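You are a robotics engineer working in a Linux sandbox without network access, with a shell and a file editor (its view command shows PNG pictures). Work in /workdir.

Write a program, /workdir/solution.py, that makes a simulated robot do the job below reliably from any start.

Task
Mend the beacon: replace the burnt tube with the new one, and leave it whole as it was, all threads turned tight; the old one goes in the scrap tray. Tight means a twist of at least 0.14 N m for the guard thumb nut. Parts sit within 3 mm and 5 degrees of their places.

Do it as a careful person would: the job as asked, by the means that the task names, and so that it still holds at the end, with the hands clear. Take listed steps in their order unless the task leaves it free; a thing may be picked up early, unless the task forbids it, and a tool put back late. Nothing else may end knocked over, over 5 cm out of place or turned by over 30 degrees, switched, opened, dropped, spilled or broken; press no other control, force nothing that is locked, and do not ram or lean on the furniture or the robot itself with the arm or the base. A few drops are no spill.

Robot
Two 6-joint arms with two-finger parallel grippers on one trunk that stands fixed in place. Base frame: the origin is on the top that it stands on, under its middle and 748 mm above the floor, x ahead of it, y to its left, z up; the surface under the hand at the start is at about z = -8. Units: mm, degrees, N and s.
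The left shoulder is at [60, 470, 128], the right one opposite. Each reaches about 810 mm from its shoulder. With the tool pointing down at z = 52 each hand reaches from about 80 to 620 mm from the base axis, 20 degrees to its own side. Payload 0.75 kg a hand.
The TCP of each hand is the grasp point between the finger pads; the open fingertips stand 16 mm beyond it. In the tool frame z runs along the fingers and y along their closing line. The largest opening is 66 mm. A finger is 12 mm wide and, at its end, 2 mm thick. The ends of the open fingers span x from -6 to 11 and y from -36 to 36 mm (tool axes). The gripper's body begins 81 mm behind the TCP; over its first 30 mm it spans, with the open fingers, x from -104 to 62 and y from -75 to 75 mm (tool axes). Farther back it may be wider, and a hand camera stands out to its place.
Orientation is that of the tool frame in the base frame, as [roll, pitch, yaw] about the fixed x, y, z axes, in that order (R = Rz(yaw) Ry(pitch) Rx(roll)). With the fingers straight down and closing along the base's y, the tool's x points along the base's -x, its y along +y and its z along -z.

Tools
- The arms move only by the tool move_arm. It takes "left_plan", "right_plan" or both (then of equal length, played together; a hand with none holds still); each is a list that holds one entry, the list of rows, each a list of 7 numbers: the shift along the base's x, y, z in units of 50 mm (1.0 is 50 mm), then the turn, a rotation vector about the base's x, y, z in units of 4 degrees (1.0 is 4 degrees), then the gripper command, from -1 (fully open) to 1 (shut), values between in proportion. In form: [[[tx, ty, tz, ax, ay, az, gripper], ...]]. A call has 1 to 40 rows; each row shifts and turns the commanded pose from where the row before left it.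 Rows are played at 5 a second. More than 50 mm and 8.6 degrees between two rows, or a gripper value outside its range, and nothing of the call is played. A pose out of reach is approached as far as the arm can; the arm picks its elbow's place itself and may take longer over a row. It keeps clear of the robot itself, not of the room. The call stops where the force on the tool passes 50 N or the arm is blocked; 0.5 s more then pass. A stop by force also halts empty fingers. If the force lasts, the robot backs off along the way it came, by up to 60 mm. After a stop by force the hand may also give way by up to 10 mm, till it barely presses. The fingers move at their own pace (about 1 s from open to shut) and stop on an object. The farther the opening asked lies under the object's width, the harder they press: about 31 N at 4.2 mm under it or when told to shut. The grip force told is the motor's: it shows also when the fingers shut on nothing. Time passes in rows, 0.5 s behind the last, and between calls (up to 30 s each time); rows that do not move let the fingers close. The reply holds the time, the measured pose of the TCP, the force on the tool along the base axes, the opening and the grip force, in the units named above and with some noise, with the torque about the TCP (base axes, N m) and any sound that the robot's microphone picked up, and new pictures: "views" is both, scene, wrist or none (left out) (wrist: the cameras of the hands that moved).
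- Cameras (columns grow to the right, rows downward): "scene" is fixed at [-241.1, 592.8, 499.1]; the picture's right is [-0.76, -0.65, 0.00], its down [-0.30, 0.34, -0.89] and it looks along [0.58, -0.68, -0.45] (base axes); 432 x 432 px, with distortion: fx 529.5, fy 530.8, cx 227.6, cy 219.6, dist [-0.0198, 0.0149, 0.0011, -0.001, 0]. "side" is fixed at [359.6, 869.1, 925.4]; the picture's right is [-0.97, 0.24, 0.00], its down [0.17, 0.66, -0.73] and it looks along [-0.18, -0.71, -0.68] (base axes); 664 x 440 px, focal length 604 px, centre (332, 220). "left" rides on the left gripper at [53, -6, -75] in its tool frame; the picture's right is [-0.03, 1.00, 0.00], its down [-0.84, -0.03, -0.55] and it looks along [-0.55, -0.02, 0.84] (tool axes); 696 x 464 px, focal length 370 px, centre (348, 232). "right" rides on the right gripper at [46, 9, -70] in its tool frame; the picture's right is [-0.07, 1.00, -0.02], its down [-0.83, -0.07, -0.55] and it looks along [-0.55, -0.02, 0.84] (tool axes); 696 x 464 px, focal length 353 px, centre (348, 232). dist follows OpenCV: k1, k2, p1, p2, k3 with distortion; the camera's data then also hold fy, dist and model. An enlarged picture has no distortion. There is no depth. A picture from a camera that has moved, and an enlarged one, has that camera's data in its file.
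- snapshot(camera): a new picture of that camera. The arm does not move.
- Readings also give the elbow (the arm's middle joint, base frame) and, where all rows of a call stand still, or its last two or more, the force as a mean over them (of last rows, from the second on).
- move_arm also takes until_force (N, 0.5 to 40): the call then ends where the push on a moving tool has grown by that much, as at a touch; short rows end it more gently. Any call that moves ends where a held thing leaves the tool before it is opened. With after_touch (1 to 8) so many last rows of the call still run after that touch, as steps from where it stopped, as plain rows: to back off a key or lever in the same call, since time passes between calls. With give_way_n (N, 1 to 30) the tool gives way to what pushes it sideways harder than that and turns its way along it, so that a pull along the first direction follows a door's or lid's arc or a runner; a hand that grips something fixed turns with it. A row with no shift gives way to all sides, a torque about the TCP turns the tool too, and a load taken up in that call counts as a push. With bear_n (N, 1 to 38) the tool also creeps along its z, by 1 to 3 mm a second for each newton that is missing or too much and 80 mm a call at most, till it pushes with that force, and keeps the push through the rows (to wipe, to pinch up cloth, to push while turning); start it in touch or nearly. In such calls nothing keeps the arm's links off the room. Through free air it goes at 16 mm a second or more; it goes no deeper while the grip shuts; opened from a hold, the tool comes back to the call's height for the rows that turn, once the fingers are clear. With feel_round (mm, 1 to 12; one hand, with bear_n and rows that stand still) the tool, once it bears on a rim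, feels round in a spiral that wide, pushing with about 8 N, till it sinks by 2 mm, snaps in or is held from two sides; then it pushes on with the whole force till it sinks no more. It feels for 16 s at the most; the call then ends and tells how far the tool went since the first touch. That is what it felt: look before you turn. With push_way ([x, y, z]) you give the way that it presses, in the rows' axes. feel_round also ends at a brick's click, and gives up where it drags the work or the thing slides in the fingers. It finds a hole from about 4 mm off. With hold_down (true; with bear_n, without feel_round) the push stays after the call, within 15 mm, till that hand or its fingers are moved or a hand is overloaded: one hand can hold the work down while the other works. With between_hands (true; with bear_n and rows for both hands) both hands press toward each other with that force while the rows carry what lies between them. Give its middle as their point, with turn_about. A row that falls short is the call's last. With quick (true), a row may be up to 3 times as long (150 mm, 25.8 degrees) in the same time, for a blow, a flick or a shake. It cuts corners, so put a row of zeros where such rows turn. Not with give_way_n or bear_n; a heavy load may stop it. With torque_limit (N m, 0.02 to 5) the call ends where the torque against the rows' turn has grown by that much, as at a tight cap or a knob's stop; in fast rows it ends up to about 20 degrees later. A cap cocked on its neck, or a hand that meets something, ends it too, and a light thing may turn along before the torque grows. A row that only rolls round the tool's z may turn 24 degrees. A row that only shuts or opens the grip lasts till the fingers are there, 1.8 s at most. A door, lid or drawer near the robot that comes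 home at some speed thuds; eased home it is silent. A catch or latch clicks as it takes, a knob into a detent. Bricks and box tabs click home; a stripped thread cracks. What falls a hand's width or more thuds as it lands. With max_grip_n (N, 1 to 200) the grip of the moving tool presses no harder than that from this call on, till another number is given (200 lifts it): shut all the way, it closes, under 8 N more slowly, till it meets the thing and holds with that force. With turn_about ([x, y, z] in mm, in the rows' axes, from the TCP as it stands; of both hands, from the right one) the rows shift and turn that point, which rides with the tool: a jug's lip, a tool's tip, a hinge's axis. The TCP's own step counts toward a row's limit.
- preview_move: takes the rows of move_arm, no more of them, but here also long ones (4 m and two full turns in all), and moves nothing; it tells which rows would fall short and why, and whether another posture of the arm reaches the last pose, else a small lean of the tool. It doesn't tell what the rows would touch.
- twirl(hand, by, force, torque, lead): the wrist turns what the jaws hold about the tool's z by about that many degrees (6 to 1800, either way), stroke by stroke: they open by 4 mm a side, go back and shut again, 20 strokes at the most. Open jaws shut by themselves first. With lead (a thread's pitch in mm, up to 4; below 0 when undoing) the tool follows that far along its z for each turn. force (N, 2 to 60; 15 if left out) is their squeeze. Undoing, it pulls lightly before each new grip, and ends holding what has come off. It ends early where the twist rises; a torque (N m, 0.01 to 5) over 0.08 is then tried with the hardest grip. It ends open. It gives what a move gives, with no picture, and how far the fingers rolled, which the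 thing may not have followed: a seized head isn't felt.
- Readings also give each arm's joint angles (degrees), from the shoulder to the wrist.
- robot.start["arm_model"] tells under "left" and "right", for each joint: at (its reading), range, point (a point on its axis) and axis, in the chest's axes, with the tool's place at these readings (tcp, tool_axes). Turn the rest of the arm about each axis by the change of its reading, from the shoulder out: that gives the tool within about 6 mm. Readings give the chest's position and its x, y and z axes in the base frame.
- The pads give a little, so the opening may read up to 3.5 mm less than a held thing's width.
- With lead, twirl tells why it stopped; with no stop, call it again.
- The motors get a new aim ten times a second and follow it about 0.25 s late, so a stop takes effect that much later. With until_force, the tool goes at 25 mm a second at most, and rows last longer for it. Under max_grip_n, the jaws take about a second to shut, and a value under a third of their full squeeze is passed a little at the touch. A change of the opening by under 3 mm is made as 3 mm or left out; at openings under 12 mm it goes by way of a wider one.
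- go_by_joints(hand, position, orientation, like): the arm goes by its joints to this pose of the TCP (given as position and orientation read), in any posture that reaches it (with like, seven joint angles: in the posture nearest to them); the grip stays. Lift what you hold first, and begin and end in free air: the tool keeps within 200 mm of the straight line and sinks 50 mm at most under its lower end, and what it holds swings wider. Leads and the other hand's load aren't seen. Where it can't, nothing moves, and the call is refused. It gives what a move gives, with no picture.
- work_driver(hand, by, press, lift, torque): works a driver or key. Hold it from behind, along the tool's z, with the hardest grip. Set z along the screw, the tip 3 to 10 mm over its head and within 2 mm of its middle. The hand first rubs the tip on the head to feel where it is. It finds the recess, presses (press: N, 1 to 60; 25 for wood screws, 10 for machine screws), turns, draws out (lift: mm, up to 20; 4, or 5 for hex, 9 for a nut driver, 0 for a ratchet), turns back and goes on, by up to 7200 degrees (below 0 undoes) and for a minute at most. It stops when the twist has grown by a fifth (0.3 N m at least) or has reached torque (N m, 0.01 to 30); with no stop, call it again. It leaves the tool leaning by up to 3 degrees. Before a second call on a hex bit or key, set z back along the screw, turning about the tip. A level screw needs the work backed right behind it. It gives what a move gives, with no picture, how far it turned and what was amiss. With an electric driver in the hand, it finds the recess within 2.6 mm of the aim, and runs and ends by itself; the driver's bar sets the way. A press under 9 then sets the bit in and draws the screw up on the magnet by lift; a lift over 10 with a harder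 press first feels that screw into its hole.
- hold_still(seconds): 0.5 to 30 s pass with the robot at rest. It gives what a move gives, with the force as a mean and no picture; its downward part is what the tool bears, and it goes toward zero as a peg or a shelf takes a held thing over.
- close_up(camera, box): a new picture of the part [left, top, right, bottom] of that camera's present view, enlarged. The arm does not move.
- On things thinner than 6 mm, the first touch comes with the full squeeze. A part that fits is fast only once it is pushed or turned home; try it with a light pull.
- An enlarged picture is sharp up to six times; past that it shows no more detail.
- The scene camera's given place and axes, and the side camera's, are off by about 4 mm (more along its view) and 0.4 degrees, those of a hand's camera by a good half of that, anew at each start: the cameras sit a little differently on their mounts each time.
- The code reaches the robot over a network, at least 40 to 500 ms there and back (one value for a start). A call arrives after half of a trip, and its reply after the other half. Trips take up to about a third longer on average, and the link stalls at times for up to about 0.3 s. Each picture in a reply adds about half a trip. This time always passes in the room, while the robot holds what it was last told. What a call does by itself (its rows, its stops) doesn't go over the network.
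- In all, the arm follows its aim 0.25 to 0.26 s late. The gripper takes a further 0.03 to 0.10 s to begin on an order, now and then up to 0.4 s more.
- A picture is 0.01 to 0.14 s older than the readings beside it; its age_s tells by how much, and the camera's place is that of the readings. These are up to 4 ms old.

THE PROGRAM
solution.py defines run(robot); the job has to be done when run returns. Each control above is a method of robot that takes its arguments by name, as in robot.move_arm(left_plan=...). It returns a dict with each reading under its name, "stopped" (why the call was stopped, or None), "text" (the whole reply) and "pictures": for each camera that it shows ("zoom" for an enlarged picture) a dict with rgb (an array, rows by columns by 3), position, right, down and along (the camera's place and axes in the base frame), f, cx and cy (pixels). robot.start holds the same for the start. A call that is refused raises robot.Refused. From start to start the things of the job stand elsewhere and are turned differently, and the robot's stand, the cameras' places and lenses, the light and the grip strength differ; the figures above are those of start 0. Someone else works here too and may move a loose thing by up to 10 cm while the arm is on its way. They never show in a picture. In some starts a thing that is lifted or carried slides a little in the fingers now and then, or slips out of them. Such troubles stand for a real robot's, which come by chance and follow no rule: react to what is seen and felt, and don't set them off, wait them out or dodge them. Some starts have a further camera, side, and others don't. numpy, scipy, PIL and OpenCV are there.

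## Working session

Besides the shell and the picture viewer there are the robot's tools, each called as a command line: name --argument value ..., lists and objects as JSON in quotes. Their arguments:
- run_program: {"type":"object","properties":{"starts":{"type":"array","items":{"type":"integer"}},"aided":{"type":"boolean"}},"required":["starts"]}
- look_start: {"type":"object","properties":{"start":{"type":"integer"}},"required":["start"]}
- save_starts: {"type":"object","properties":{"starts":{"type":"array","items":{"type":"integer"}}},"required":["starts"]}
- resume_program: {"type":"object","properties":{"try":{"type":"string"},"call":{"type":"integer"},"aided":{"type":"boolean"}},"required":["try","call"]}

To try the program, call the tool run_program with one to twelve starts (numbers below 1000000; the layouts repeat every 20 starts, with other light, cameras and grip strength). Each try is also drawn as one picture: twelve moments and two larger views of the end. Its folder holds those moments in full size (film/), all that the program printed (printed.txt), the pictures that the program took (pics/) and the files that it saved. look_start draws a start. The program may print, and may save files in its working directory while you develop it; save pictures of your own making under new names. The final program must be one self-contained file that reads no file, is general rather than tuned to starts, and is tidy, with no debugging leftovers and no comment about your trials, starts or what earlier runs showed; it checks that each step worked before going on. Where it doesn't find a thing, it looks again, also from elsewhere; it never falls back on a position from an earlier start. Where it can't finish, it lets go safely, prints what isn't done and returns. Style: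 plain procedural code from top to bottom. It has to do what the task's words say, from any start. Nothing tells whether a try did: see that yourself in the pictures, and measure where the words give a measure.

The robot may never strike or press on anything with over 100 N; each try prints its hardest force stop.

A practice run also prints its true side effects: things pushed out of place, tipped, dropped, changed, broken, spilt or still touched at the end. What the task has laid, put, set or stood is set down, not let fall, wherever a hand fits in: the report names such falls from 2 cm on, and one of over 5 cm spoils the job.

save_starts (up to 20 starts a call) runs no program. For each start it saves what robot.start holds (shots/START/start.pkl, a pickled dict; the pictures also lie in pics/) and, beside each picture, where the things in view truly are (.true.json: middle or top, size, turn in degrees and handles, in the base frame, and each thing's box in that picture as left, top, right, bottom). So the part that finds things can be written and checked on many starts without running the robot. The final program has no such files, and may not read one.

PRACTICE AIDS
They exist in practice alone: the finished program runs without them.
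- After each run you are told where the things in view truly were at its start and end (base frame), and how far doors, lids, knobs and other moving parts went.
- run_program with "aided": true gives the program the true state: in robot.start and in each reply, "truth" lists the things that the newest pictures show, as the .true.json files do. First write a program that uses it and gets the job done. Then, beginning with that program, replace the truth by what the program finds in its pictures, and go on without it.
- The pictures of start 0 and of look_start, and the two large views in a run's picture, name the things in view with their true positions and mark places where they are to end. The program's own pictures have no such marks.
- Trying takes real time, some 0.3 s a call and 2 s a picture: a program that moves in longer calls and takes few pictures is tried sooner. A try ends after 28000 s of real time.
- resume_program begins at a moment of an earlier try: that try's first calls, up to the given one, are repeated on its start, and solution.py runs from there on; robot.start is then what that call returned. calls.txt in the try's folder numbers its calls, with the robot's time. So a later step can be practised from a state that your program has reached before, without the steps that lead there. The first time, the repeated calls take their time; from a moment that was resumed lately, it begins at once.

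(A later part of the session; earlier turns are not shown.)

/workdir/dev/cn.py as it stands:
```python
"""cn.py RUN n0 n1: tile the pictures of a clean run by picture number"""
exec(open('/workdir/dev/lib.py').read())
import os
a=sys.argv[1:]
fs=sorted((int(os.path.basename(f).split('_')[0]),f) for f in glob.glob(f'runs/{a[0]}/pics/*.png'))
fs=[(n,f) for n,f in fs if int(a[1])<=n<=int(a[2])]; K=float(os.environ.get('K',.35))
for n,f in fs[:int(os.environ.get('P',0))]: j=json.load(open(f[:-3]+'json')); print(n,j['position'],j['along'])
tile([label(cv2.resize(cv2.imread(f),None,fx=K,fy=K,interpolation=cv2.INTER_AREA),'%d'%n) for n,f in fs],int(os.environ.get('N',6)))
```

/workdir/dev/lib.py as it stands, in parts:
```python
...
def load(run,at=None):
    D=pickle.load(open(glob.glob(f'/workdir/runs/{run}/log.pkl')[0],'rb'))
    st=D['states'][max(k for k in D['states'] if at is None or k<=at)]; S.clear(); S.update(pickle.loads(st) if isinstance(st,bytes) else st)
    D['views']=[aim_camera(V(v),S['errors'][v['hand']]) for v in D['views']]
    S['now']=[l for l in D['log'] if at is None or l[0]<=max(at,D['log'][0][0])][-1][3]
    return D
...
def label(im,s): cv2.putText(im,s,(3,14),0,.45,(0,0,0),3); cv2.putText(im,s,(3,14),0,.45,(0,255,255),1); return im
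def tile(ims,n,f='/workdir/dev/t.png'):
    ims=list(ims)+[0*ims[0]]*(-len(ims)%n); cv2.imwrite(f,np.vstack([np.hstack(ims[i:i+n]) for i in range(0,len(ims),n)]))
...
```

View /workdir/dev/t.png

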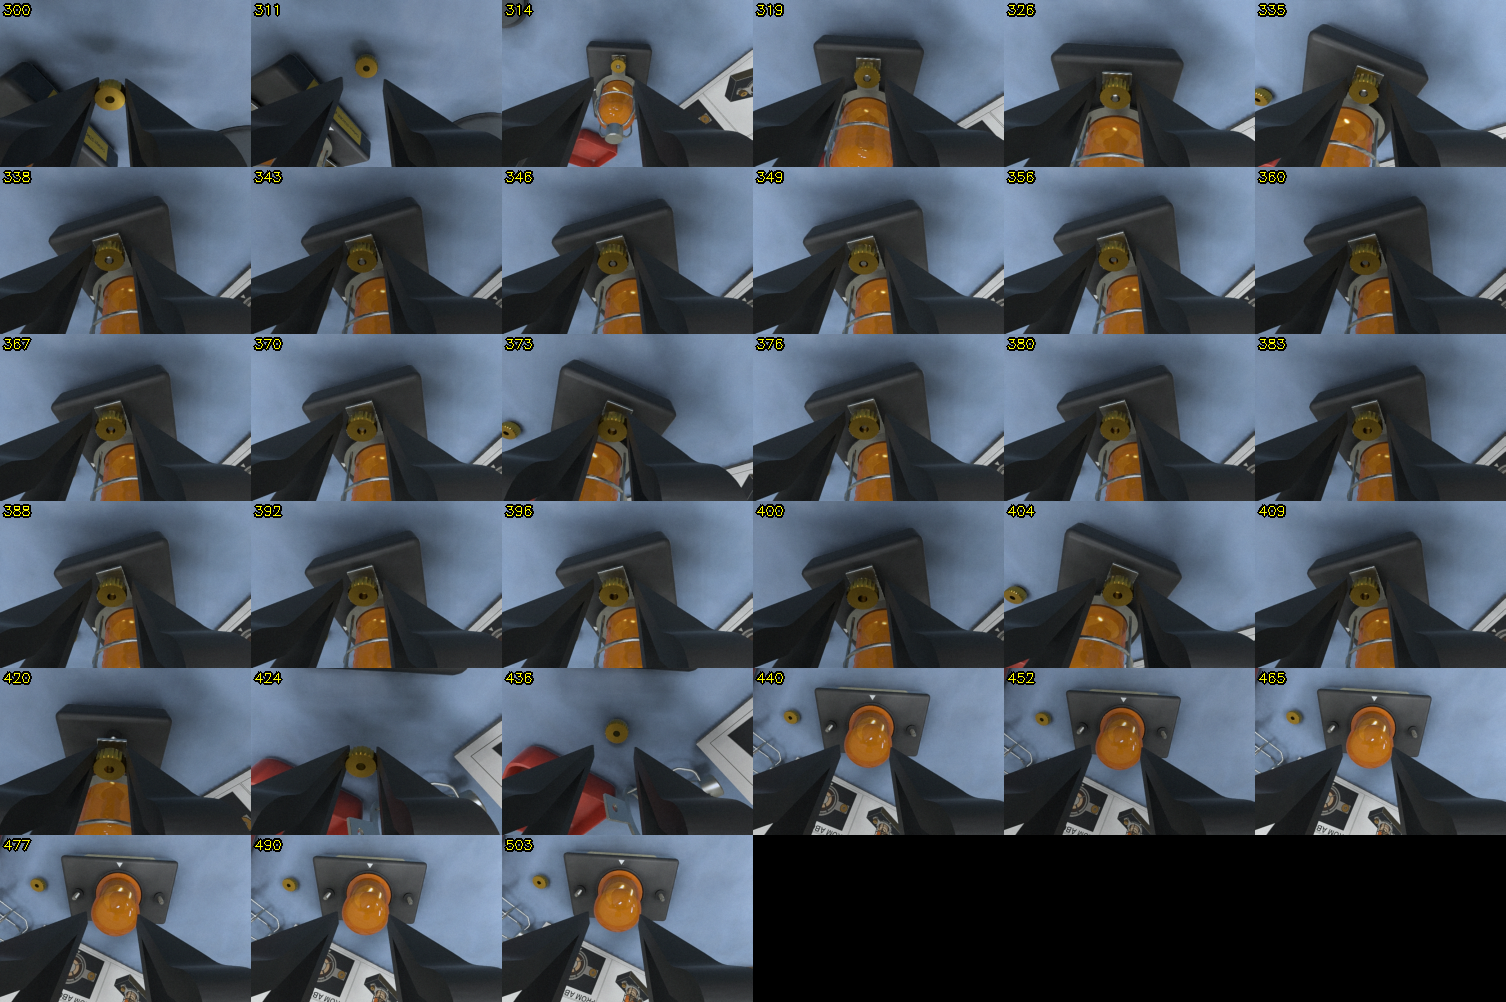

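```bash
cd /workdir && sed -n 225,760p src/p5_parts.py; cat src/p8_run.py
```

```text
def set_fitted(parts):
    S["fitted"] = parts
    S["base"] = S["things"]["base"] = dict(S["base"], shape=assembly(parts))


def follow_base(view, others=(), span=15):
    """Bring the base's place up to date; tell whether the view shows it."""
    others = [*others, *map(carried, S["held"])]
    sigma = [3, 3, 0.7 if view["hand"] == S["main"] else 3, 0, 0, 3]
    guess = dict(S["base"], p=np.r_[S["base"]["p"][:2], S["level"]])
    t = fit([view], guess, sigma, others)
    if t["match"] < 0.7:
        turns = 6 * np.arange(-(span // 9), span // 9 + 1)
        elsewhere = search(view, spun(guess, turns), [span, span, 0], sigma, others)
        t = elsewhere if elsewhere["match"] > t["match"] + 0.1 else t
    block, rest = dict(t, shape=([BLOCK], [])), dict(t, shape=(t["shape"][0][1:], []))
    rim = fit([view], block, [1, 1, 3, 0, 0, 1], [rest, *others], (5, 3, 2, 2))
    seen = t["match"] > 0.5 or t["match"] > 0.3 and t["match"] + rim["match"] > 1.05
    if seen:
        S["base"] = S["things"]["base"] = t
    return seen


def outlooks(hand, target, distance, aside=0):
    """Poses that show a target, the easiest first."""
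    heights, home = height_map(), heading(SHOULDER[hand] - target)
    found = []
    for yaw in (0, 60, -60, 120, -120):
        turns = [leaning(lean, home) @ down(home + yaw) for lean in (0, 15, -15, 30, 45)]
        poses = [(facing(target, R, distance + more, aside), R) for more in (0, 50) for R in turns]
        costs = [strain(hand, p, R) + crowding(heights, p - UP * 10, R, 66) for p, R in poses]
        found.append((min(costs), poses[np.argmin(costs)]))
    found.sort(key=lambda pair: pair[0])
    return [outlook for cost, outlook in found if cost < found[0][0] + 3]


def find_base(hand):
    for outlook in outlooks(hand, S["base"]["p"], 340):
        travel(hand, *outlook)
        if follow_base(look(hand), span=120):
            return
    raise RuntimeError("the beacon's base was not found")


def approach_base(hand, p, R, top=0):
    """See where the beacon is now and hover clear above it, over a pose on it; give the view."""
    before = S["base"]
    hanging = pose(hand)[0][2] - body(carried(hand))[:, 2].min() if hand in S["held"] else 16
    over = np.r_[p[:2], max(body(before)[:, 2].max(), top) + hanging + 16]
    sideways, _, ahead = (np.r_[p[:2], before["p"][2]] - over) @ R - CAMERA
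    for _ in range(3):
        heights, (at, facing_R) = height_map(), along_with(before, S["base"], over, R)
        places = [at + facing_R[:, 0] * max(0, sideways + 0.36 * ahead) * share for share in (1, 0.5, 0)]
        travel(hand, min(places, key=lambda place: hardship(hand, heights, place, facing_R)), facing_R)
        view = look(hand)
        if follow_base(view):
            move(hand, *along_with(before, S["base"], over, R), 20)
            return view
        find_base(hand)
    raise RuntimeError("the beacon's base was not found")


def sight_on_beacon(hand, kind, x, grasp):
    """The part as it is seen in its seat or caught above it, or None."""
    take_turn(hand, gap_for(kind))
    view = approach_base(hand, *grasp(seated(kind, x)), body(seated(kind, x))[:, 2].max())
    t = seated(kind, x)
    sigma = [1.5, 1.5, 1.5, 1, 1, 2 * (kind == "guard")]
    for height in [0, 3, 6] if kind == "nut" else [0]:
        seen = fit([view], raised(t, height), sigma)
        if seen["match"] > 0.6:
            return seen
    guesses = [raised(t, height) for height in np.arange(0, CATCHES[kind][0][0] + 3, 3)]
    seen = search(view, guesses, [6, 6, 0], [2, 2, 3, 3, 3, sigma[5]])
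    off_stud = kind == "nut" and norm((seen["p"] - t["p"])[:2]) > 4
    return seen if seen["match"] > 0.5 and not off_stud else None


def astray(name, x):
    """Tell whether a part was last known to be well away from its seat."""
    t = S["things"].get(name)
    return bool(t) and norm((t["p"] - seated(t["kind"], x)["p"])[:2]) > 45


def resting(kind, place, over=0):
    """For each way in which a part can rest on the table, or at a height over it: guesses of it round a place."""
    ways = []
    for angle, height, _ in RESTS[kind]:
        origin = np.r_[place[:2], table_height() + (over + height) * S["size"]]
        yaws = range(0, 360, 15) if angle % 180 else range(0, 180, 10) if kind == "guard" else [0]
        for roll in ROLLS.get((kind, angle), (0,)):
            guesses = spun(thing(kind, origin, turn([angle, 0, 0]) @ yawed(roll)), yaws)
            ways.append([dict(u, p=u["p"] - (body(u).mean(0) - u["p"]) * [0.7, 0.7, 0]) for u in guesses])
    return ways


def merit(view, t):
    """What a sighting is worth: less where it is partly hidden, rests in an unlikely way or lacks a nut's brass."""
    weight = min(RESTS[t["kind"]], key=lambda rest: abs(rest[0] - tilt(t["R"])))[2]
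    if t["kind"] == "nut":
        hue = sample(hues(view), project(view, 0.7 * body(t) + 0.3 * body(t).mean(0))) - S["table hue"][view["hand"]]
        weight *= min(1, 0.5 + np.mean(hue[:, 1] > 0.5))
    return t["match"] * shown(view, t) ** 0.3 * weight


def search_rests(view, kind, place, span, over=0):
    """For each way in which a part can rest, its best fit near a place; the likeliest first."""
    fits = [search(view, guesses, [span, span, 0], sigma_for(guesses[0])) for guesses in resting(kind, place, over)]
    return sorted(fits, key=lambda t: -merit(view, t))


def sigma_for(t):
    return [4, 4, 1.5, 3, 3, 8] if 5 < tilt(t["R"]) < 175 else [4, 4, 1.5, 0.3, 0.3, 8 * (t["kind"] == "guard")]


def table_round(view, place, radius):
    """The share of a circle that shows the bare table."""
    return sample(bare_table(view), project(view, place + hoop(radius, 0))).mean()


def sight_tube(views):
    """The new tube: a small white thing on the bare table. Or None."""
    found = []
    for view in views:
        table, light = bare_table(view), view["image"].mean(-1)
        white = plain(view) & (light > 0.9 * (light * table).sum() / (table.sum() + 1))
        for blob in blobs(ndimage.binary_opening(white, iterations=2), 60):
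            place = at_height(view, blob.mean(0), table_height() + 18)
            pixel = norm(place - view["C"]) / view["f"]
            alone = table_round(view, place, 45)
            if len(blob) * pixel ** 2 < 3500 and alone > 0.45 and pixel < 2:
                t = search_rests(view, "tube", place, 20)[0]
                found.append(dict(t, merit=t["match"] * shown(view, t) * alone ** 0.5))
    return max(found, default=None,
               key=lambda t: sum(u["merit"] ** 4 for u in found if norm(u["p"] - t["p"]) < 20) + t["merit"])


def sight_tray(views, near=None):
    """The rectangle that covers the most red and the least bare table; "match" tells how well."""
    red, clear = np.zeros((2,) + GRID.shape[:2], np.float32)
    for view in views:
        pixels = project(view, GRID + UP * (table_height() + 22))
        red += in_view(view, pixels) * sample(redness(view), pixels)
        clear += in_view(view, pixels) * sample(bare_table(view), pixels)
    evidence = (red - clear) / np.maximum(red + clear, 1)
    allowed = GRID[..., 0] > 0 if near is None else norm(GRID - near) < 200
    offsets, trays = GRID[:41, :41] - GRID[20, 20], []
    for yaw in range(0, 180, 10):
        inside = np.float32((abs(offsets @ yawed(yaw)) <= [72, 56, 1]).all(-1))
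        score = allowed * cv2.filter2D(evidence, -1, cv2.blur(inside, (3, 3)), borderType=cv2.BORDER_CONSTANT)
        place = GRID.reshape(-1, 3)[score.argmax()] + UP * table_height()
        trays.append(dict(thing("tray", place, yawed(yaw)), size=1, match=score.max() / inside.sum()))
    return best_match(trays)


def see(view, t):
    """The thing as the view shows it near its last place, or None."""
    others = [u for u in S["things"].values() if norm(u["p"] - t["p"]) > 40]
    turns = (0, -15, 15) if sigma_for(t)[5] else (0,)
    seen = search(view, spun(t, turns), [15, 15, 0], sigma_for(t), others)
    return seen if seen["match"] > LEAST_MATCH[t["kind"]] and shown(view, seen, others) > 0.3 else None


def scour(view, name, radius):
    """The sightings of a loose part within a radius of its last place."""
    t, found = S["things"][name], []
    others = [u for key, u in S["things"].items() if key not in (name, "tray")]
    heights = height_map(but=[name, "tray"])
    to_open_table = distance_from(heights == 0)
    steps = 60 * np.arange(-round(radius / 60), round(radius / 60) + 1)
    middle = np.r_[(0.3 * t["p"] + 0.7 * body(t).mean(0))[:2], table_height()]
    for place in middle + box(steps, steps, (0,)):
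        near = norm(place - middle) < radius + 30 and norm(place - view["C"]) < 520
        corners = project(view, place + hoop(25, 0, count=4))
        if not (near and to_open_table[tuple(cells(place))] < 55 and in_view(view, corners).any()):
            continue
        on_base = (abs(to_local(S["base"], place)[:2]) < [110, 80]).all()
        fits = [(u, over) for over in (0, BASE_HEIGHT)[:1 + on_base]
                for u in search_rests(view, t["kind"], place, 32, over)]
        for u, over in fits:
            foot = np.r_[body(u).mean(0)[:2], table_height()]
            if over:
                free = abs(heights[tuple(cells(foot))] - over) < 4
            else:
                free = (to_open_table[tuple(cells(body(u)).T)].mean() < 8
                        and table_round(view, foot, norm((body(u) - foot)[:, :2]).max() + 15) > 0.3)
            free &= all(norm((body(other).mean(0) - foot)[:2]) > 15 for other in others if other["kind"] != "base")
            if free and u["match"] > LEAST_MATCH[t["kind"]] and shown(view, u, others) > 0.5 and merit(view, u) > 0.36:
                found.append(dict(u, merit=merit(view, u) * (0.9 if over else 1)))
    return found


def look_closely(hand, name):
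    """A loose part as it is seen from near by, or None. Unless it plainly stands, several views have to agree."""
    t, views, hints = S["things"][name], [], []
    for outlook in outlooks(hand, body(t).mean(0), {"guard": 250, "nut": 170}.get(t["kind"], 200))[:3]:
        travel(hand, *outlook)
        views.append(look(hand))
        hints += filter(None, [see(views[-1], t), *scour(views[-1], name, 0)])
        if not hints:
            return None
        fits = max(([fit([view], u, np.minimum(sigma_for(u), 2)) for view in views] for u in hints),
                   key=lambda fits: sum(map(merit, views, fits)))
        seen = best_match(fits)
        if seen["match"] > 0.8 and tilt(seen["R"]) < 10:
            break
    agreeing = [u for u in fits if u["match"] > LEAST_MATCH[t["kind"]] and norm(u["p"] - seen["p"]) < 4]
    return seen if seen["match"] > 0.65 + 0.05 * len(views) or len(agreeing) > 1 else None


def find(hand, name):
    """Look for a loose part where it was, then round there, then all over the table."""
    last, tried = S["things"][name], []
    take_turn(hand, 66)
    seen = look_closely(hand, name)
    for outlook in outlooks(hand, last["p"], 330)[:3] + [None]:
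        if seen:
            break
        travel(hand, *outlook or (HOME[hand], down(180)))
        views = [look(hand)] if outlook else survey()
        hints = [hint for view in views for hint in scour(view, name, 150 if outlook else 600)]
        for _ in range(2 if outlook else 8):
            hints = [t for t in hints if all(norm(body(t).mean(0) - middle) > 15 for middle in tried)]
            if hints and not seen:
                S["things"][name] = max(hints, key=lambda t: t["merit"])
                tried.append(body(S["things"][name]).mean(0))
                seen = look_closely(hand, name)
        S["things"][name] = last
    if not seen:
        raise RuntimeError(f"the {name} was not found")
    if name == "guard" and seen["R"][:, 0] @ last["R"][:, 0] < 0:  # it looks the same from either side
        seen = dict(seen, R=seen["R"] @ yawed(180))
    S["things"][name] = seen
    return seen


# -------------------------------------------------------- standing parts up

def side_grip(t, skew, camera, sideways=0):
    """The hand's pose aslant on a part. skew: between the fingers and its axis; sideways: about its axis."""
    top = heading(t["R"][:, 2])
    R = turn(t["R"][:, 2] * sideways) @ leaning(tilt(t["R"]) - skew, top) @ down(top + camera)
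    along = waist_of(t) + UP * 0.2 * max(0, skew - 77 + 8 * (camera == 0)) * (skew <= 90)
    along += UP * 3 * (t["kind"] == "guard")  # clear of its wires
    p = to_world(t, along) - R @ (TIP - [0, 0, 3.5])
    lowest = (p + R @ TIP)[2] - 5 * abs(R[2, 0])
    return p + UP * max(0, table_height() + 1.5 - lowest), R


def side_grips(name, hands):
    """Ways to take a part aslant, the best first: cost, hand, pose. The first hand is preferred."""
    t, heights, ways = S["things"][name], height_map(but=[name]), []
    gap, stood = gap_for(t["kind"]), resting(t["kind"], t["p"])[0][0]
    for skew in [(0, 17, 35), (45, 55, 70, 80, 90), (135,)][round(tilt(t["R"]) / 100)]:
        for camera in (180, 0):
            cannot_stand = crowding(0 * heights, *side_grip(stood, skew + 3, camera), gap) > 1
            for sideways in (0, 20, -20) if 10 < tilt(t["R"]) < 170 else range(0, 360, 30):
                p, R = side_grip(t, skew, camera, sideways)
                failures = sum(norm(p - at) < 20 and norm(turn_vector(R @ turned.T)) < 18 for at, turned in S["failed"])
                awkward = 1.5 * cannot_stand + abs(tilt(t["R"]) - skew) / 100 + 1.5 * abs(R[2, 1]) + 0.3 * (camera == 0)
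                for hand in hands:
                    cost = hardship(hand, heights, p, R, gap) + strain(hand, p + UP * 50, R)
                    ways.append((cost + awkward + failures ** 2 + 0.3 * (hand != hands[0]), hand, p, R))
    return sorted(ways, key=lambda way: way[0])


def pick_up(name, hands):
    """Lift a part with a slanting grip; give the hand that has it, or None."""
    t = S["things"][name]
    _, hand, p, R = side_grips(name, hands)[0]
    take_turn(hand, gap_for(t["kind"]))
    travel(hand, p + UP * (33 + GRIPS[t["kind"]][1] / 2), R)
    view = look(hand)
    seen = see(view, t) or fit([view], t, sigma_for(t))
    at = p + to_world(seen, waist_of(t)) - to_world(t, waist_of(t))
    if t["kind"] == "guard":  # its wires are in the way from above
        lower(hand, at + t["R"][:, 2] * [14, 14, 0], R, 12)
    if seen["match"] < 0.35 or not close_on(hand, name, seen, at, R):
        S["failed"].append((p, R))
        return None
    rise(hand, 25, 10)
    measure_hold(hand, look(hand))
    return hand


def standing_place(hand, user):
    """Where and how a hand can stand its part for the hand that will use it, or else lay it ready for that."""
    heights, held = height_map(), S["held"][hand]
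    kind, back = held["kind"], -held["R"][2]  # towards the wrist, in the part's frame
    room, hemmed = free_room(heights, 65)
    room -= norm(to_local(held, body(held))[:, :2]).max()
    cost = 0.3 * norm(GRID - S["base"]["p"]) - 4 * np.minimum(room, 50) + 1e4 * (room < 15) + hemmed
    for arm in {hand, user}:
        cost += (norm((GRID - SHOULDER[arm])[..., :2]) - 370) ** 2 / 120
    best = (np.inf, None)
    for angle, height, _ in RESTS[kind][:2]:
        possible = angle or back[2] > 0.55 - waist_of(held)[2] / 125
        for i in np.argsort(cost[::4, ::4], axis=None)[:100] if possible else ():
            place = GRID[::4, ::4].reshape(-1, 3)[i] + UP * (table_height() + height * S["size"])
            spent = cost[::4, ::4].flat[i] + 50 * strain(user, place + UP * 90, down(180)) + angle
            for towards in range(0, 360, 20) if spent < best[0] else ():
                t = thing(kind, place, leaning(-angle, towards) @ yawed(towards - heading(back)))
                uses = [(hand, *pose_to_put(hand, t))] + [(user, *side_grip(t, 55, 180))] * (angle > 0)
                trouble = sum(strain(arm, p, R) + strain(arm, p + UP * 60, R) for arm, p, R in uses)
                if spent + 50 * trouble < best[0]:
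                    trouble += sum(crowding(heights, p, R, gap_for(kind)) for _, p, R in uses)
                    swing = abs(joints_for(*uses[0]) - joints(hand))[3:].sum()
                    best = min(best, (spent + 50 * trouble + 0.1 * swing, t), key=lambda pair: pair[0])
    return best[1]


def put_aside(hand):
    upright = S["held"][hand]["kind"] != "tube" and S["held"][hand]["R"][2, 2] < -0.95
    set_down(hand, parking_place(hand) if upright else standing_place(hand, hand))


def hemmed_in(hand, name):
    """Tell whether a standing part is much easier to take aslant, or with the other hand, than from above."""
    t, heights = S["things"][name], height_map(but=[name])
    effort = min(hardship(hand, heights, *pose_to_take(u), gap_for(t["kind"])) for u in spun(t, range(0, 360, 15)))
    return effort > 4 and side_grips(name, HANDS)[0][0] < effort - 3


def draw_clear(name):
    """Take a nut that has rolled against something by its ends, and draw it into the open."""
    t, heights = S["things"][name], height_map(but=[name])
    middle, room = body(t).mean(0), distance_from(heights > 0)
    turns = [down(heading(t["R"][:, 2]) + side, lean) for side in (90, -90) for lean in (0, 15, -15, 30, -30)]
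    hand, p, R = min(((hand, middle - R @ TIP, R) for hand in HANDS for R in turns),
                     key=lambda way: hardship(way[0], heights, *way[1:], gap_for("nut")))
    aside = max(hoop(50, 0, count=12), key=lambda step: room[tuple(cells(middle + step))])
    take_turn(hand, gap_for("nut"))
    travel(hand, p + UP * 40, R)
    lower(hand, p, R, 8)
    grip(hand, 0, GRIPS["nut"][2])
    move(hand, p + aside + UP, R, 10)
    S["things"][name] = dict(t, p=t["p"] + aside)
    let_go(hand, t)


def stand_up(user, name):
    """Find a loose part and have it stand where a hand can take it from above."""
    hands = sorted(HANDS, key=lambda hand: hand != user)
    for _ in range(10):
        upright = tilt(S["things"][name]["R"]) < 10
        t = find(user if upright else side_grips(name, hands)[0][1], name)
        if tilt(t["R"]) < 10 and not hemmed_in(user, name):
            return t
        if t["kind"] == "nut" and side_grips(name, hands)[0][0] > 10:
            draw_clear(name)
            continue
        try:
            hand = pick_up(name, hands)
            if hand:
                set_down(hand, standing_place(hand, user))
        except Slipped:
            continue
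    raise RuntimeError(f"the {name} could not be stood up")


# ------------------------------------------------ taking off and putting on

# The heights over its seat at which a part can catch on its way down, and at which it is past that.
CATCHES = {"guard": [(68, 50), (16.7, 0)], "dome": [(60, 45), (3.9, 0)], "lens": [(50, 40), (18, 0)],
           "ring": [(47, 38), (16, 0)], "nut": [(14.5, 6.6)], "tube": [(11.3, 7)]}


def take(hand, name, grasp):
    """Pick up a standing part, turning the hand about it if that gives more room; tell whether that worked."""
    t, heights = S["things"][name], height_map(but=[name])
    kind, keyed = t["kind"], t["kind"] in ("tube", "guard")
    if t["p"][2] < S["level"] - 10 and hemmed_in(hand, name):
        return False
    take_turn(hand, gap_for(kind))

    def effort(yaw):
        poses = [grasp(*spun(t, [yaw]))] + [grasp(*spun(raised(seated(kind), 20), [yaw]))] * keyed
        return sum(hardship(hand, heights, p, R, gap_for(kind)) for p, R in poses) + abs(yaw) / 30

    yaw = min(range(-180, 180, 15), key=effort)
    p, R = grasp(*spun(t, [yaw]))
    travel(hand, np.r_[p[:2], body(t)[:, 2].max() + 36], R)
    seen = see(look(hand), t)
    if not seen:
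        return False
    turned, = spun(seen, [yaw])
    if not close_on(hand, name, seen if keyed else turned, *grasp(turned)):
        return False
    rise(hand, 25, 10)
    return True


def unwedge(hand, name):
    """A part that came off inside the one over it stays on the table when that is set aside."""
    outer = COVERS[COVERS.index(name) + 1]
    t = find(hand, outer)
    if take(hand, outer, pose_to_take):
        S["things"][name] = thing(name, t["p"], t["R"])
        set_down(hand, parking_place(hand))


def lift_off(hand, name, t):
    """Grip a part on the beacon and lift it clear, centred so as not to drag the next; tell whether that worked."""
    p, R = pose_to_take(dict(t, R=S["base"]["R"]))
    if not close_on(hand, name, t, p, R):
        if "match" not in t and name != "guard":  # it was neither seen nor felt
            unwedge(hand, name)
        return False
    set_fitted([part for part in S["fitted"] if part[0] != name])
    p = p + np.clip(0.7 * (S["base"]["p"] - t["p"]), -2, 2) * [1, 1, 0]
    lower(hand, p + UP * 20, R, 7, UP)
    lower(hand, p + UP * (CATCHES[name][0][0] + 12) * S["size"], R, 20, UP)
    return True


def take_off(hand, name, x=0, grasp=pose_to_take, loosen=lift_off):
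    """Take a part off the beacon and park it; if it falls on the way, pick it up again."""
    kind = name.split()[-1]
    for _ in range(6):
        try:
            t = not astray(name, x) and sight_on_beacon(hand, kind, x, grasp)
            if not t and name in S["things"]:
                set_fitted([part for part in S["fitted"] if part != (kind, x)])
                stand_up(hand, name)
                taken = take(hand, name, grasp)
            else:
                taken = loosen(hand, name, t or seated(kind, x))
            if taken:
                set_down(hand, parking_place(hand))
                S["things"][name] = see(look(hand), S["things"][name]) or find(hand, name)
                return
        except Slipped:
            grip(hand, gap_for(kind))
            rise(hand, 30)
    raise RuntimeError(f"the {name} did not come off")


def line_up(hand, kind, height, x, aside):
    """Bring a part down to just over a height above its seat; give the pose that seats it."""
    p, R = pose_to_put(hand, seated(kind, x))
    move(hand, p + UP * (height + (28 if kind == "nut" else 10)), R, 15)  # a nut would hide its stud
    view = look(hand)
    measure_hold(hand, view, kind == "tube")
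    follow_base(view, span=6)
    p, R = pose_to_put(hand, seated(kind, x))
    p = p + aside
    for attempt in range(8):  # joints at rest move in jerks, so a miss is mended by coming down anew
        move(hand, *by_wrist(hand, p + UP * (height + 10), R), 12)
        lower(hand, p + UP * (height + 2.5), R, 2.5)
        askew = turn_vector(R @ pose(hand)[1].T) * [0.3, 0.3, 1 if kind == "guard" else 0.1]
        if max(norm(miss(hand, p, R)[:2]), norm(askew)) < 0.55 + 0.05 * attempt + 0.8 * (height > 30):
            break
    return p, R


def sink(hand, p, R, height):
    """Lower a part to a height above its seat; tell whether it is then seen to be about there."""
    if lower(hand, p + UP * (height - 2), R, 2.5) > 5 and S["held"][hand]["kind"] == "nut":
        play(hand, [row(hand)] * 2, bear_n=3, feel_round=4, push_way=[0, 0, -1])
        mend_aim(hand, S["play"][hand].mean(0))
    measure_hold(hand, look(hand))
    t = carried(hand)
    return t["p"][2] < seated(t["kind"])["p"][2] + height + 2.2 and norm(miss(hand, p, R)[:2]) < 8


def seat(hand, kind, x):
    """Lower the part in the hand onto the beacon, past all that it could catch on; tell whether that worked."""
    approach_base(hand, *pose_to_put(hand, seated(kind, x)))
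    S["heard"], axis = "", S["held"][hand]["R"][:, 2]
    for catch, past in np.array(CATCHES[kind]) * S["size"]:
        for aside in [0, 0, *hoop(1.2, 0, count=4)]:
            if sink(hand, *line_up(hand, kind, catch, x, aside), past):
                break
            ease(hand)
            rise(hand, 10, 7)
            if norm(S["held"][hand]["R"][:, 2] - axis) > 0.14:  # it has swivelled between the fingers
                return False
        else:
            return False
    if kind == "tube":
        push_home(hand)
    return True


def put_on(hand, name, x=0, grasp=pose_to_take):
    """Fetch a part and set it in its seat, until it is seen to sit there."""
    kind = name.split()[-1]
    known = kind != "tube"
    for _ in range(7):
        if not known and kind == "tube":
            ready_tube()
        elif not known:
            stand_up(hand, name)
        known = False
        try:
            if not take(hand, name, grasp):
                continue
            if not seat(hand, kind, x):
                put_aside(hand)
                continue
            S["things"][name] = carried(hand)
            let_go(hand, S["things"][name])
        except Slipped:
            rise(hand, 30)
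        set_fitted(S["fitted"] + [(kind, x)])
        t = not astray(name, x) and sight_on_beacon(hand, kind, x, grasp)
        if t:
            S["things"][name], known = t, True
            off = t["p"] - seated(kind, x)["p"]
            if norm(off[:2]) < 3 and off[2] < (9 if kind == "nut" else 2.8) and tilt(t["R"]) < 5:
                del S["things"][name]
                return
        set_fitted(S["fitted"][:-1])
    raise RuntimeError(f"the {name} could not be put in its seat")


# ----------------------------------------------------------------- the job

def look_round():
    views = take_bearings()
    tube, tray = sight_tube(views), sight_tray(views)
    if not tube or tray["match"] < 0.45:
        views += survey(60)
        tube, tray = sight_tube(views), sight_tray(views)
    if not tube or tray["match"] < 0.2:
        raise RuntimeError("the new tube or the scrap tray was not found")
    S["things"].update({"new tube": tube, "tray": tray})
    carve(views)
    for hand, towards in plan_pull().items():
        keep_clear(*pulling_pose(hand, towards), 56)


def make_ready(name):
    stand_up(S["main"], name)


def uncover(name):
    take_off(S["main"], name)


def refit(name):
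    put_on(S["main"], name)


def job():
    steps = [("find the parts", look_round), ("stand the new tube ready", make_ready, "new tube")]
    steps += [(f"take off the {name}", unscrew, name) for name in NUTS]
    steps += [(f"take off the {name}", uncover, name) for name in COVERS[::-1]]
    steps += [("put the burnt tube in the tray", scrap_tube)]
    steps += [(f"put on the {name}", refit, name) for name in ("new tube", *COVERS)]
    steps += [(f"turn the {name} tight", screw_on, name) for name in NUTS]
    return steps + [("leave the beacon in its place", push_back)]


def withdraw():
    """Set down whatever is still held and take both hands away."""
    for hand in sorted(HANDS, key=lambda hand: hand not in S["held"]) if "fixed" in S else ():
        try:
            if hand in S["held"]:
                put_aside(hand)
            go_home(hand)
        except Exception as trouble:
            print(f"The {hand} hand could not be put away: {trouble!r}")


def work(steps):
    for i, (_, step, *arguments) in enumerate(steps):
        try:
            step(*arguments)
        except Exception as trouble:
            print(f"Stopped by {trouble!r}. Not done: " + "; ".join(left[0] for left in steps[i:]))
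            break
    withdraw()


def run(robot):
    S.clear()
    S.update({"robot": robot, "now": robot.start, "size": 1.0, "things": {}, "held": {}, "heard": "", "failed": [],
              "table hue": {}, "ceiling": np.full(GRID.shape[:2], 999.0),
              "errors": {hand: np.zeros(15) for hand in HANDS},
              "play": dict.fromkeys(HANDS, PLAY), "width": dict.fromkeys(HANDS, 66),
              "fitted": [(kind, 0) for kind in ("tube", *COVERS)] + [("nut", x) for x in STUDS]})
    S["aim"] = {hand: (read_pose(hand)[0] + UP * 6, down(180)) for hand in HANDS}
    work(job())
```

```bash
cd /workdir && K=1 N=2 P=6 python dev/cn.py 063_start221 404 424; sed -n 1,232p src/p6_nuts.py; ls -la runs/063_start221/
```

```text
404 [164.6, 56.4, 138.6] [0.3567, -0.3976, -0.8453]
409 [198.7, 73.2, 139.0] [0.0627, -0.5553, -0.8293]
420 [180.8, 68.3, 146.7] [0.2216, -0.5079, -0.8324]
424 [274.9, -92.9, 108.5] [0.2251, -0.496, -0.8387]


# -------------------------------------------------------------- thumb nuts

STROKE = 40  # as far as the fingers can turn beside the guard
THREAD = 5.2  # how far a nut rises from tight to free
FIRM = 0.14 + 0.12 + 0.14  # N m: the twist asked, the wrist's friction and a margin
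NUTS = {"first nut": STUDS[0], "second nut": STUDS[1]}


def nut_pose(nut):
    """The hand's pose on a nut, leaning a little away from the guard."""
    outward = heading(nut["R"][:, 0] * S["stud"])
    R = leaning(4.5, outward) @ down(outward + S["camera side"])
    return to_world(nut, UP * (GRIPS["nut"][0] + 4)) - R @ [0.3, 0, 12], R


def turning_pose(nut):
    """The fingertips keep clear of the guard's tab."""
    return nut_pose(raised(nut, 3))


def choose_stance(x):
    """Choose the hand for the nut at x, and whether its camera is to be outside or over the guard."""
    heights, efforts = height_map(but=["base"]), {}
    for side in (0, 180):
        S.update({"stud": x, "camera side": side})
        p, R = turning_pose(seated("nut", x))
        poses = [(p + UP * 50, R), (p, R @ yawed(25)), (p, R @ yawed(-25))]
        for hand in HANDS:
            wound = max(0, abs(joints_for(hand, p, R)[5]) + 25 - JOINT_HIGH[5])
            efforts[hand, side] = 3 * (hand != S["main"]) + side / 45 + wound + sum(
                hardship(hand, heights, *pair, 30) for pair in poses)
    hand, S["camera side"] = min(efforts, key=efforts.get)
    return hand


def sight_nut(hand):
    """See where the nut is on its stud now. The base's place follows it."""
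    view, base = look(hand), S["base"]
    nut = search(view, [dict(S["nut"], R=base["R"])], [15, 15, 0], [3, 3, 1.5, 0, 0, 0])
    if nut["match"] < 0.45:
        raise Slipped
    stud = np.array([S["stud"], 0, 0])
    block = dict(base, p=np.r_[nut["p"][:2], base["p"][2]], shape=([solid(BLOCK["points"] - stud)], []))
    cage = dict(base, shape=([lathe([(39, 0), (39, 75)])], []))
    block = search(view, spun(block, range(-18, 19, 3)), [0, 0, 0], [0.7, 0.7, 0.7, 0, 0, 3], [nut, cage])
    R = block["R"] if block["match"] > 0.4 else base["R"]
    S["base"] = S["things"]["base"] = dict(base, p=np.r_[nut["p"][:2], base["p"][2]] - R @ stud * S["size"], R=R)
    S["nut"] = dict(nut, R=R)


def reach_nut(hand, nut):
    """Bring the fingers down from over the guard to either side of a nut, and feel its width."""
    take_turn(hand, gap_for("nut"))
    S.setdefault("untouched base", S["base"])
    S["nut"] = dict(nut, R=S["base"]["R"])
    p, R = turning_pose(S["nut"])
    move(hand, p + UP * 60 + unit((p - S["base"]["p"]) * [1, 1, 0]) * 8, R)
    settle(hand, p + UP * 20, R, 2, 3)
    sight_nut(hand)
    if lower(hand, *turning_pose(S["nut"]), 7) > 3:
        raise Slipped
    grip(hand, 0)
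    if not holds(hand, "nut"):
        raise Slipped
    S["light grip"] = opening(hand) - 0.6
    grip(hand, gap_for("nut"))


def centre_on_nut(hand, roll):
    """Centre the open fingers on the nut, rolled."""
    take_turn(hand, gap_for("nut"))
    sight_nut(hand)
    p, R = turning_pose(S["nut"])
    settle(hand, p, R @ yawed(roll), 1.2, 3)
    ease(hand)


def strokes(hand, way, count):
    """Quick strokes, so lightly gripped that the fingers slip before they would turn the base."""
    half = S["aim"][hand][1][:, 2] * way * STROKE / 2
    there = [row(hand, rotation=half * share, width=S["light grip"]) for share in (1, 1, 0)]
    back = [row(hand, rotation=-half * share) for share in (1, 1, 0)]
    stopped = play(hand, (there + back) * count, max_grip_n=200, quick=True, torque_limit=0.1)
    if stopped:
        centre_on_nut(hand, -way * STROKE / 2)
    return stopped


def last_strokes(hand):
    """Strokes for a nut that is nearly down; they also end when it begins to drag the base."""
    place = S["base"]["p"]
    for _ in range(3):
        stopped = strokes(hand, 1, 2)
        sight_nut(hand)
        if norm(S["base"]["p"] - place) > 4:
            return "the torque drags the base"
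        if stopped:
            break
    return stopped


def spin(hand, way):
    """Turn the nut on (way 1) or off (way -1) until it gets no farther; give how far it has come in all."""
    heights, progress, stopped = S["nut heights"], [], ""
    centre_on_nut(hand, -way * STROKE / 2)  # heights compare well only when seen from one side
    for _ in range(40):
        centre_on_nut(hand, -way * STROKE / 2)
        heights.append(S["nut"]["p"][2])
        gone = way * (heights[0] - heights[-1])
        progress += [gone] * (not stopped)
        span = 2 if gone > THREAD - 0.8 else 4
        if "torque" in stopped or len(progress) > span and gone - progress[-1 - span] < 0.2 * span:
            break
        stopped = last_strokes(hand) if way > 0 and gone > THREAD - 1.7 else strokes(hand, way, 6)
    return gone


def wrench(hand, way, torque=0.6, start=-STROKE / 2, angle=STROKE):
    """One slow stroke, bearing down so that the base stays put; give the twist read at its end, infinite at a stop."""
    for _ in range(3):
        centre_on_nut(hand, way * start)
        grip(hand, 0)
        if -3.3 < opening(hand) - GRIPS["nut"][1] * S["size"] < 0.8:
            break
    press(hand, *pose(hand), -UP * 11)
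    step = S["aim"][hand][1][:, 2] * way * 2.5
    stopped = play(hand, [row(hand, rotation=step)] * round(angle / 2.5), torque_limit=torque)
    twist = np.inf if "torque" in stopped else way * S["now"][hand + "_ft_torque"][2]
    if not stopped:
        ease(hand)
    grip(hand, gap_for("nut"))
    return twist


def tighten(hand):
    """Wrench a nut that has begun to resist until it keeps a firm twist, drags the base or lets the fingers slip."""
    before, twists = S["base"]["R"], [0]
    for start in (-STROKE / 2, 0) * 4:  # in one half of a stroke the fingers merely ride down the knurls
        twists.append(wrench(hand, 1, start=start, angle=STROKE / 2))
        sight_nut(hand)
        if min(twists[-2:]) > FIRM or turn_vector(before @ S["base"]["R"].T)[2] > 6:
            break


def base_stayed(view, rise):
    """Tell that the base has not come up with the nut."""
    base, held, x = S["base"], [carried(view["hand"])], S["stud"]
    tipped = base["R"] @ turn([0, -np.sign(x) * np.degrees(rise / 140), 0])
    lifted = dict(base, p=base["p"] + UP * rise * 80 / 140, R=tipped)
    return search(view, spun(base, (-4, 0, 4)), [6, 6, 0], [3, 3, 0.3, 0, 0, 3], held)["match"] > max(
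        0.35, search(view, [lifted], [6, 6, 0], [3, 3, 0.3, 0.3, 0.3, 3], held)["match"])


def lift_nut(hand, name):
    """Try with a light pull whether the nut comes off."""
    for way, count in ((1, 1), (-1, 2)):  # a turn back frees a nut that binds at the thread's end
        centre_on_nut(hand, -way * STROKE / 2)
        strokes(hand, way, count)
    centre_on_nut(hand, 0)
    lower(hand, *nut_pose(S["nut"]))
    grip(hand, 0, GRIPS["nut"][2])
    begin_hold(hand, name, S["nut"])
    p, R = pose(hand)
    if lower(hand, p + UP * 16, R, 4, UP) < 2 and base_stayed(look(hand), 16):
        return True
    lower(hand, p, R)
    ease(hand)
    del S["held"][hand]
    return False


def turn_off(hand, name, nut):
    """Unscrew a nut until it rises no more and lift it off; tell whether that worked."""
    reach_nut(hand, nut)
    set_fitted([part for part in S["fitted"] if part != ("nut", S["stud"])])
    risen = 0
    for attempt in range(6):
        if risen < 2.2:
            wrench(hand, -1)
        risen = spin(hand, -1)
        if risen < 2.2 and attempt < 2:
            S["light grip"] -= 0.4
        elif lift_nut(hand, name):
            return True
    let_go(hand, S["nut"])
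    return False


def turn_tight(hand, nut):
    """Run a nut down its thread and tighten it; tell whether it is down and tight."""
    reach_nut(hand, nut)
    for _ in range(6):
        run_down = spin(hand, 1) > THREAD - 1.7
        stiff = any(wrench(hand, 1, torque) > FIRM for torque in (0.24, 0.24, 0.24, 0.2, 0.17, 0.17))
        if stiff and run_down:
            tighten(hand)
            break
        if stiff:  # it is cocked
            wrench(hand, -1)
            wrench(hand, -1)
        S["light grip"] -= 0.4
    let_go(hand, S["nut"])
    return stiff and run_down


def unscrew(name):
    S["nut heights"] = []
    take_off(choose_stance(NUTS[name]), name, NUTS[name], nut_pose, turn_off)


def screw_on(name):
    x = NUTS[name]
    for _ in range(4):
        hand = choose_stance(x)
        if name in S["things"]:
            put_on(hand, name, x, nut_pose)
            S["nut heights"] = []
        nut = sight_on_beacon(hand, "nut", x, nut_pose)
        try:
            if not nut:
                set_fitted(S["fitted"][:-1])
                S["things"][name] = resting("nut", seated("nut", x)["p"])[0][0]
            elif turn_tight(hand, nut):
                return
        except Slipped:
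            let_go(hand, S["nut"])
    raise RuntimeError(f"the {name} could not be turned tight")


# ------------------------------------------------------ the beacon's place
total 1128
drwxr-xr-x   4 agent agent    4096 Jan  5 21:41 .
drwxr-xr-x 292 agent agent   12288 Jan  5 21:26 ..
-rw-r--r--   1 agent agent    9679 Jan  1  1970 calls.txt
drwxr-xr-x   2 agent agent    4096 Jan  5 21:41 film
-rw-r--r--   1 agent agent 1006353 Jan  1  1970 film.png
drwxr-xr-x   2 agent agent   12288 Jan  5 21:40 pics
-rw-r--r--   1 agent agent     347 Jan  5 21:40 printed.txt
-rw-r--r--   1 agent agent   97656 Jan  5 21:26 solution.py
```

View /workdir/dev/t.png

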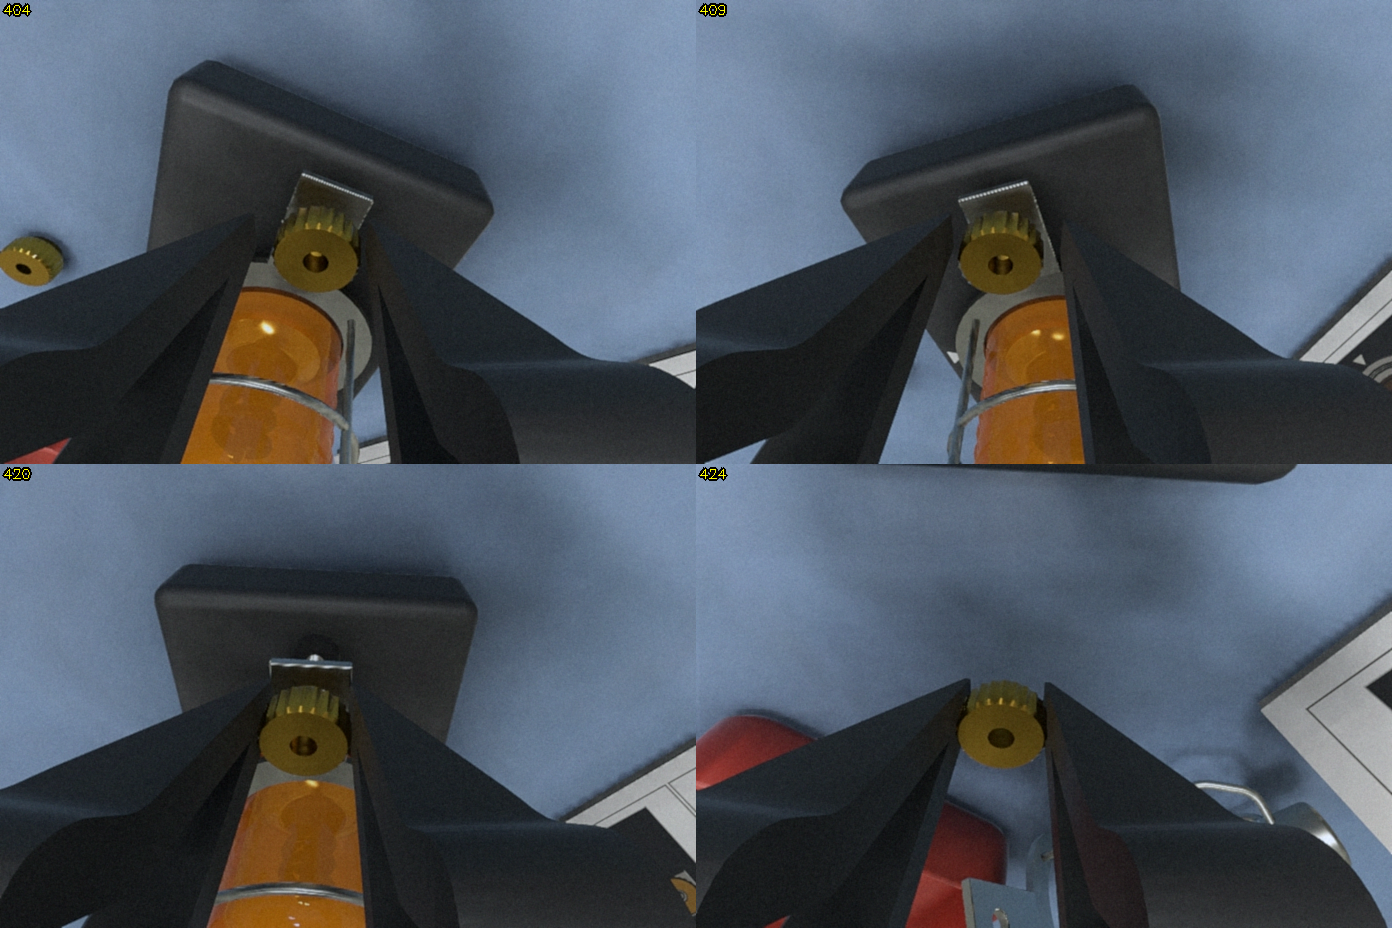

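```bash
cd /workdir && cat > dev/crop.py <<'E'
"""crop.py RUN x0 y0 x1 y1 scale n...: crops of pictures of a clean run"""
exec(open('/workdir/dev/lib.py').read())
import os
a=sys.argv[1:]
x0,y0,x1,y1=map(int,a[1:5]); K=float(a[5])
ims=[]
for n in a[6:]:
    run=a[0]
    if ':' in n: run,n=n.split(':')
    f=glob.glob(f'runs/{run}/pics/{int(n):03d}_*.png')[0]
    j=json.load(open(f[:-3]+'json')); print(n,j['position'])
    im=cv2.imread(f)[y0:y1,x0:x1]
    im=(255*(im/255.)**0.6).astype(np.uint8)
    ims.append(label(cv2.resize(im,None,fx=K,fy=K,interpolation=cv2.INTER_CUBIC),n))
tile(ims,int(os.environ.get('N',4)))
E
python dev/crop.py 063_start221 230 150 400 320 2.2 218 273 285 296 338 400 409 420; sed -n 1,140p src/p1*.py | grep -n -i "tab\|guard\|nut\|STUD\|SEAT" ; grep -n "guard\|SEATS" src/p2*.py src/p3*.py src/p4*.py | head -20
```

```text
218 [302.3, -131.6, 128.7]
273 [266.0, -145.6, 134.0]
285 [266.4, -146.1, 134.8]
296 [285.5, -142.0, 148.3]
338 [200.2, 73.2, 132.6]
400 [200.6, 72.8, 132.3]
409 [198.7, 73.2, 139.0]
420 [180.8, 68.3, 146.7]
src/p2_shapes.py:46:COVERS = ("ring", "lens", "dome", "guard")  # from the tube outwards
src/p2_shapes.py:64:    "guard": ([lathe([(11.35, 76.4), (11.35, 91.4), (10.35, 92.4)]),
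src/p2_shapes.py:74:    "guard": ([*SHAPES["guard"][0][:2], lathe([(38.95, 0), (38.95, 2.4)], step=2.5, opaque=False)]
src/p2_shapes.py:84:SEAT = {"tube": 0, "ring": 3.1, "lens": 0, "dome": 0, "guard": 5, "nut": 7.2}  # over the base's top
```

View /workdir/dev/t.png

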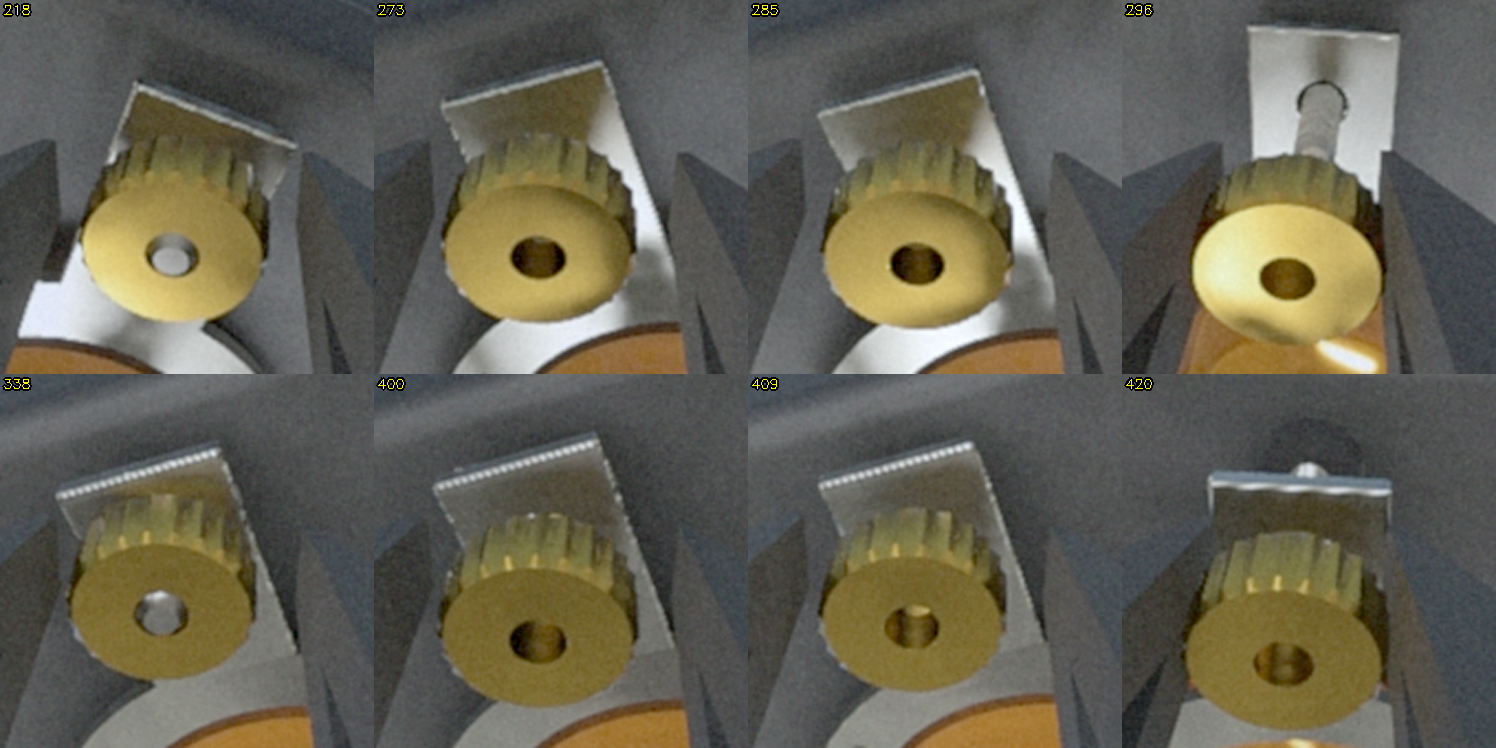

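```bash
cd /workdir && cat > solution.py <<'E'
import numpy as np
def run(robot):
    s=robot.start
    print({k:s[k] for k in s if k.startswith('right')})
    for t in s.get('truth',[]): print(t)
    P=np.array([210,0,80.])
    for cam in ('scene','side','left'):
        try: r=robot.snapshot(camera=cam)
        except Exception as e: print(e); continue
        for t in r.get('truth',[]):
            if 'guard' in str(t): print(cam,t)
        v=r['pictures'][cam]
        d=P-np.array(v['position']); z=d@v['along']
        u=v['cx']+v['f']*(d@v['right'])/z; w=v['cy']+v['f']*(d@v['down'])/z; h=v['f']*75/z
        print(cam,u,w,h)
        try: robot.close_up(camera=cam,box=[int(u-h),int(w-h),int(u+h),int(w+h)])
        except Exception as e: print(e)
E
```

```text
(no output)
```

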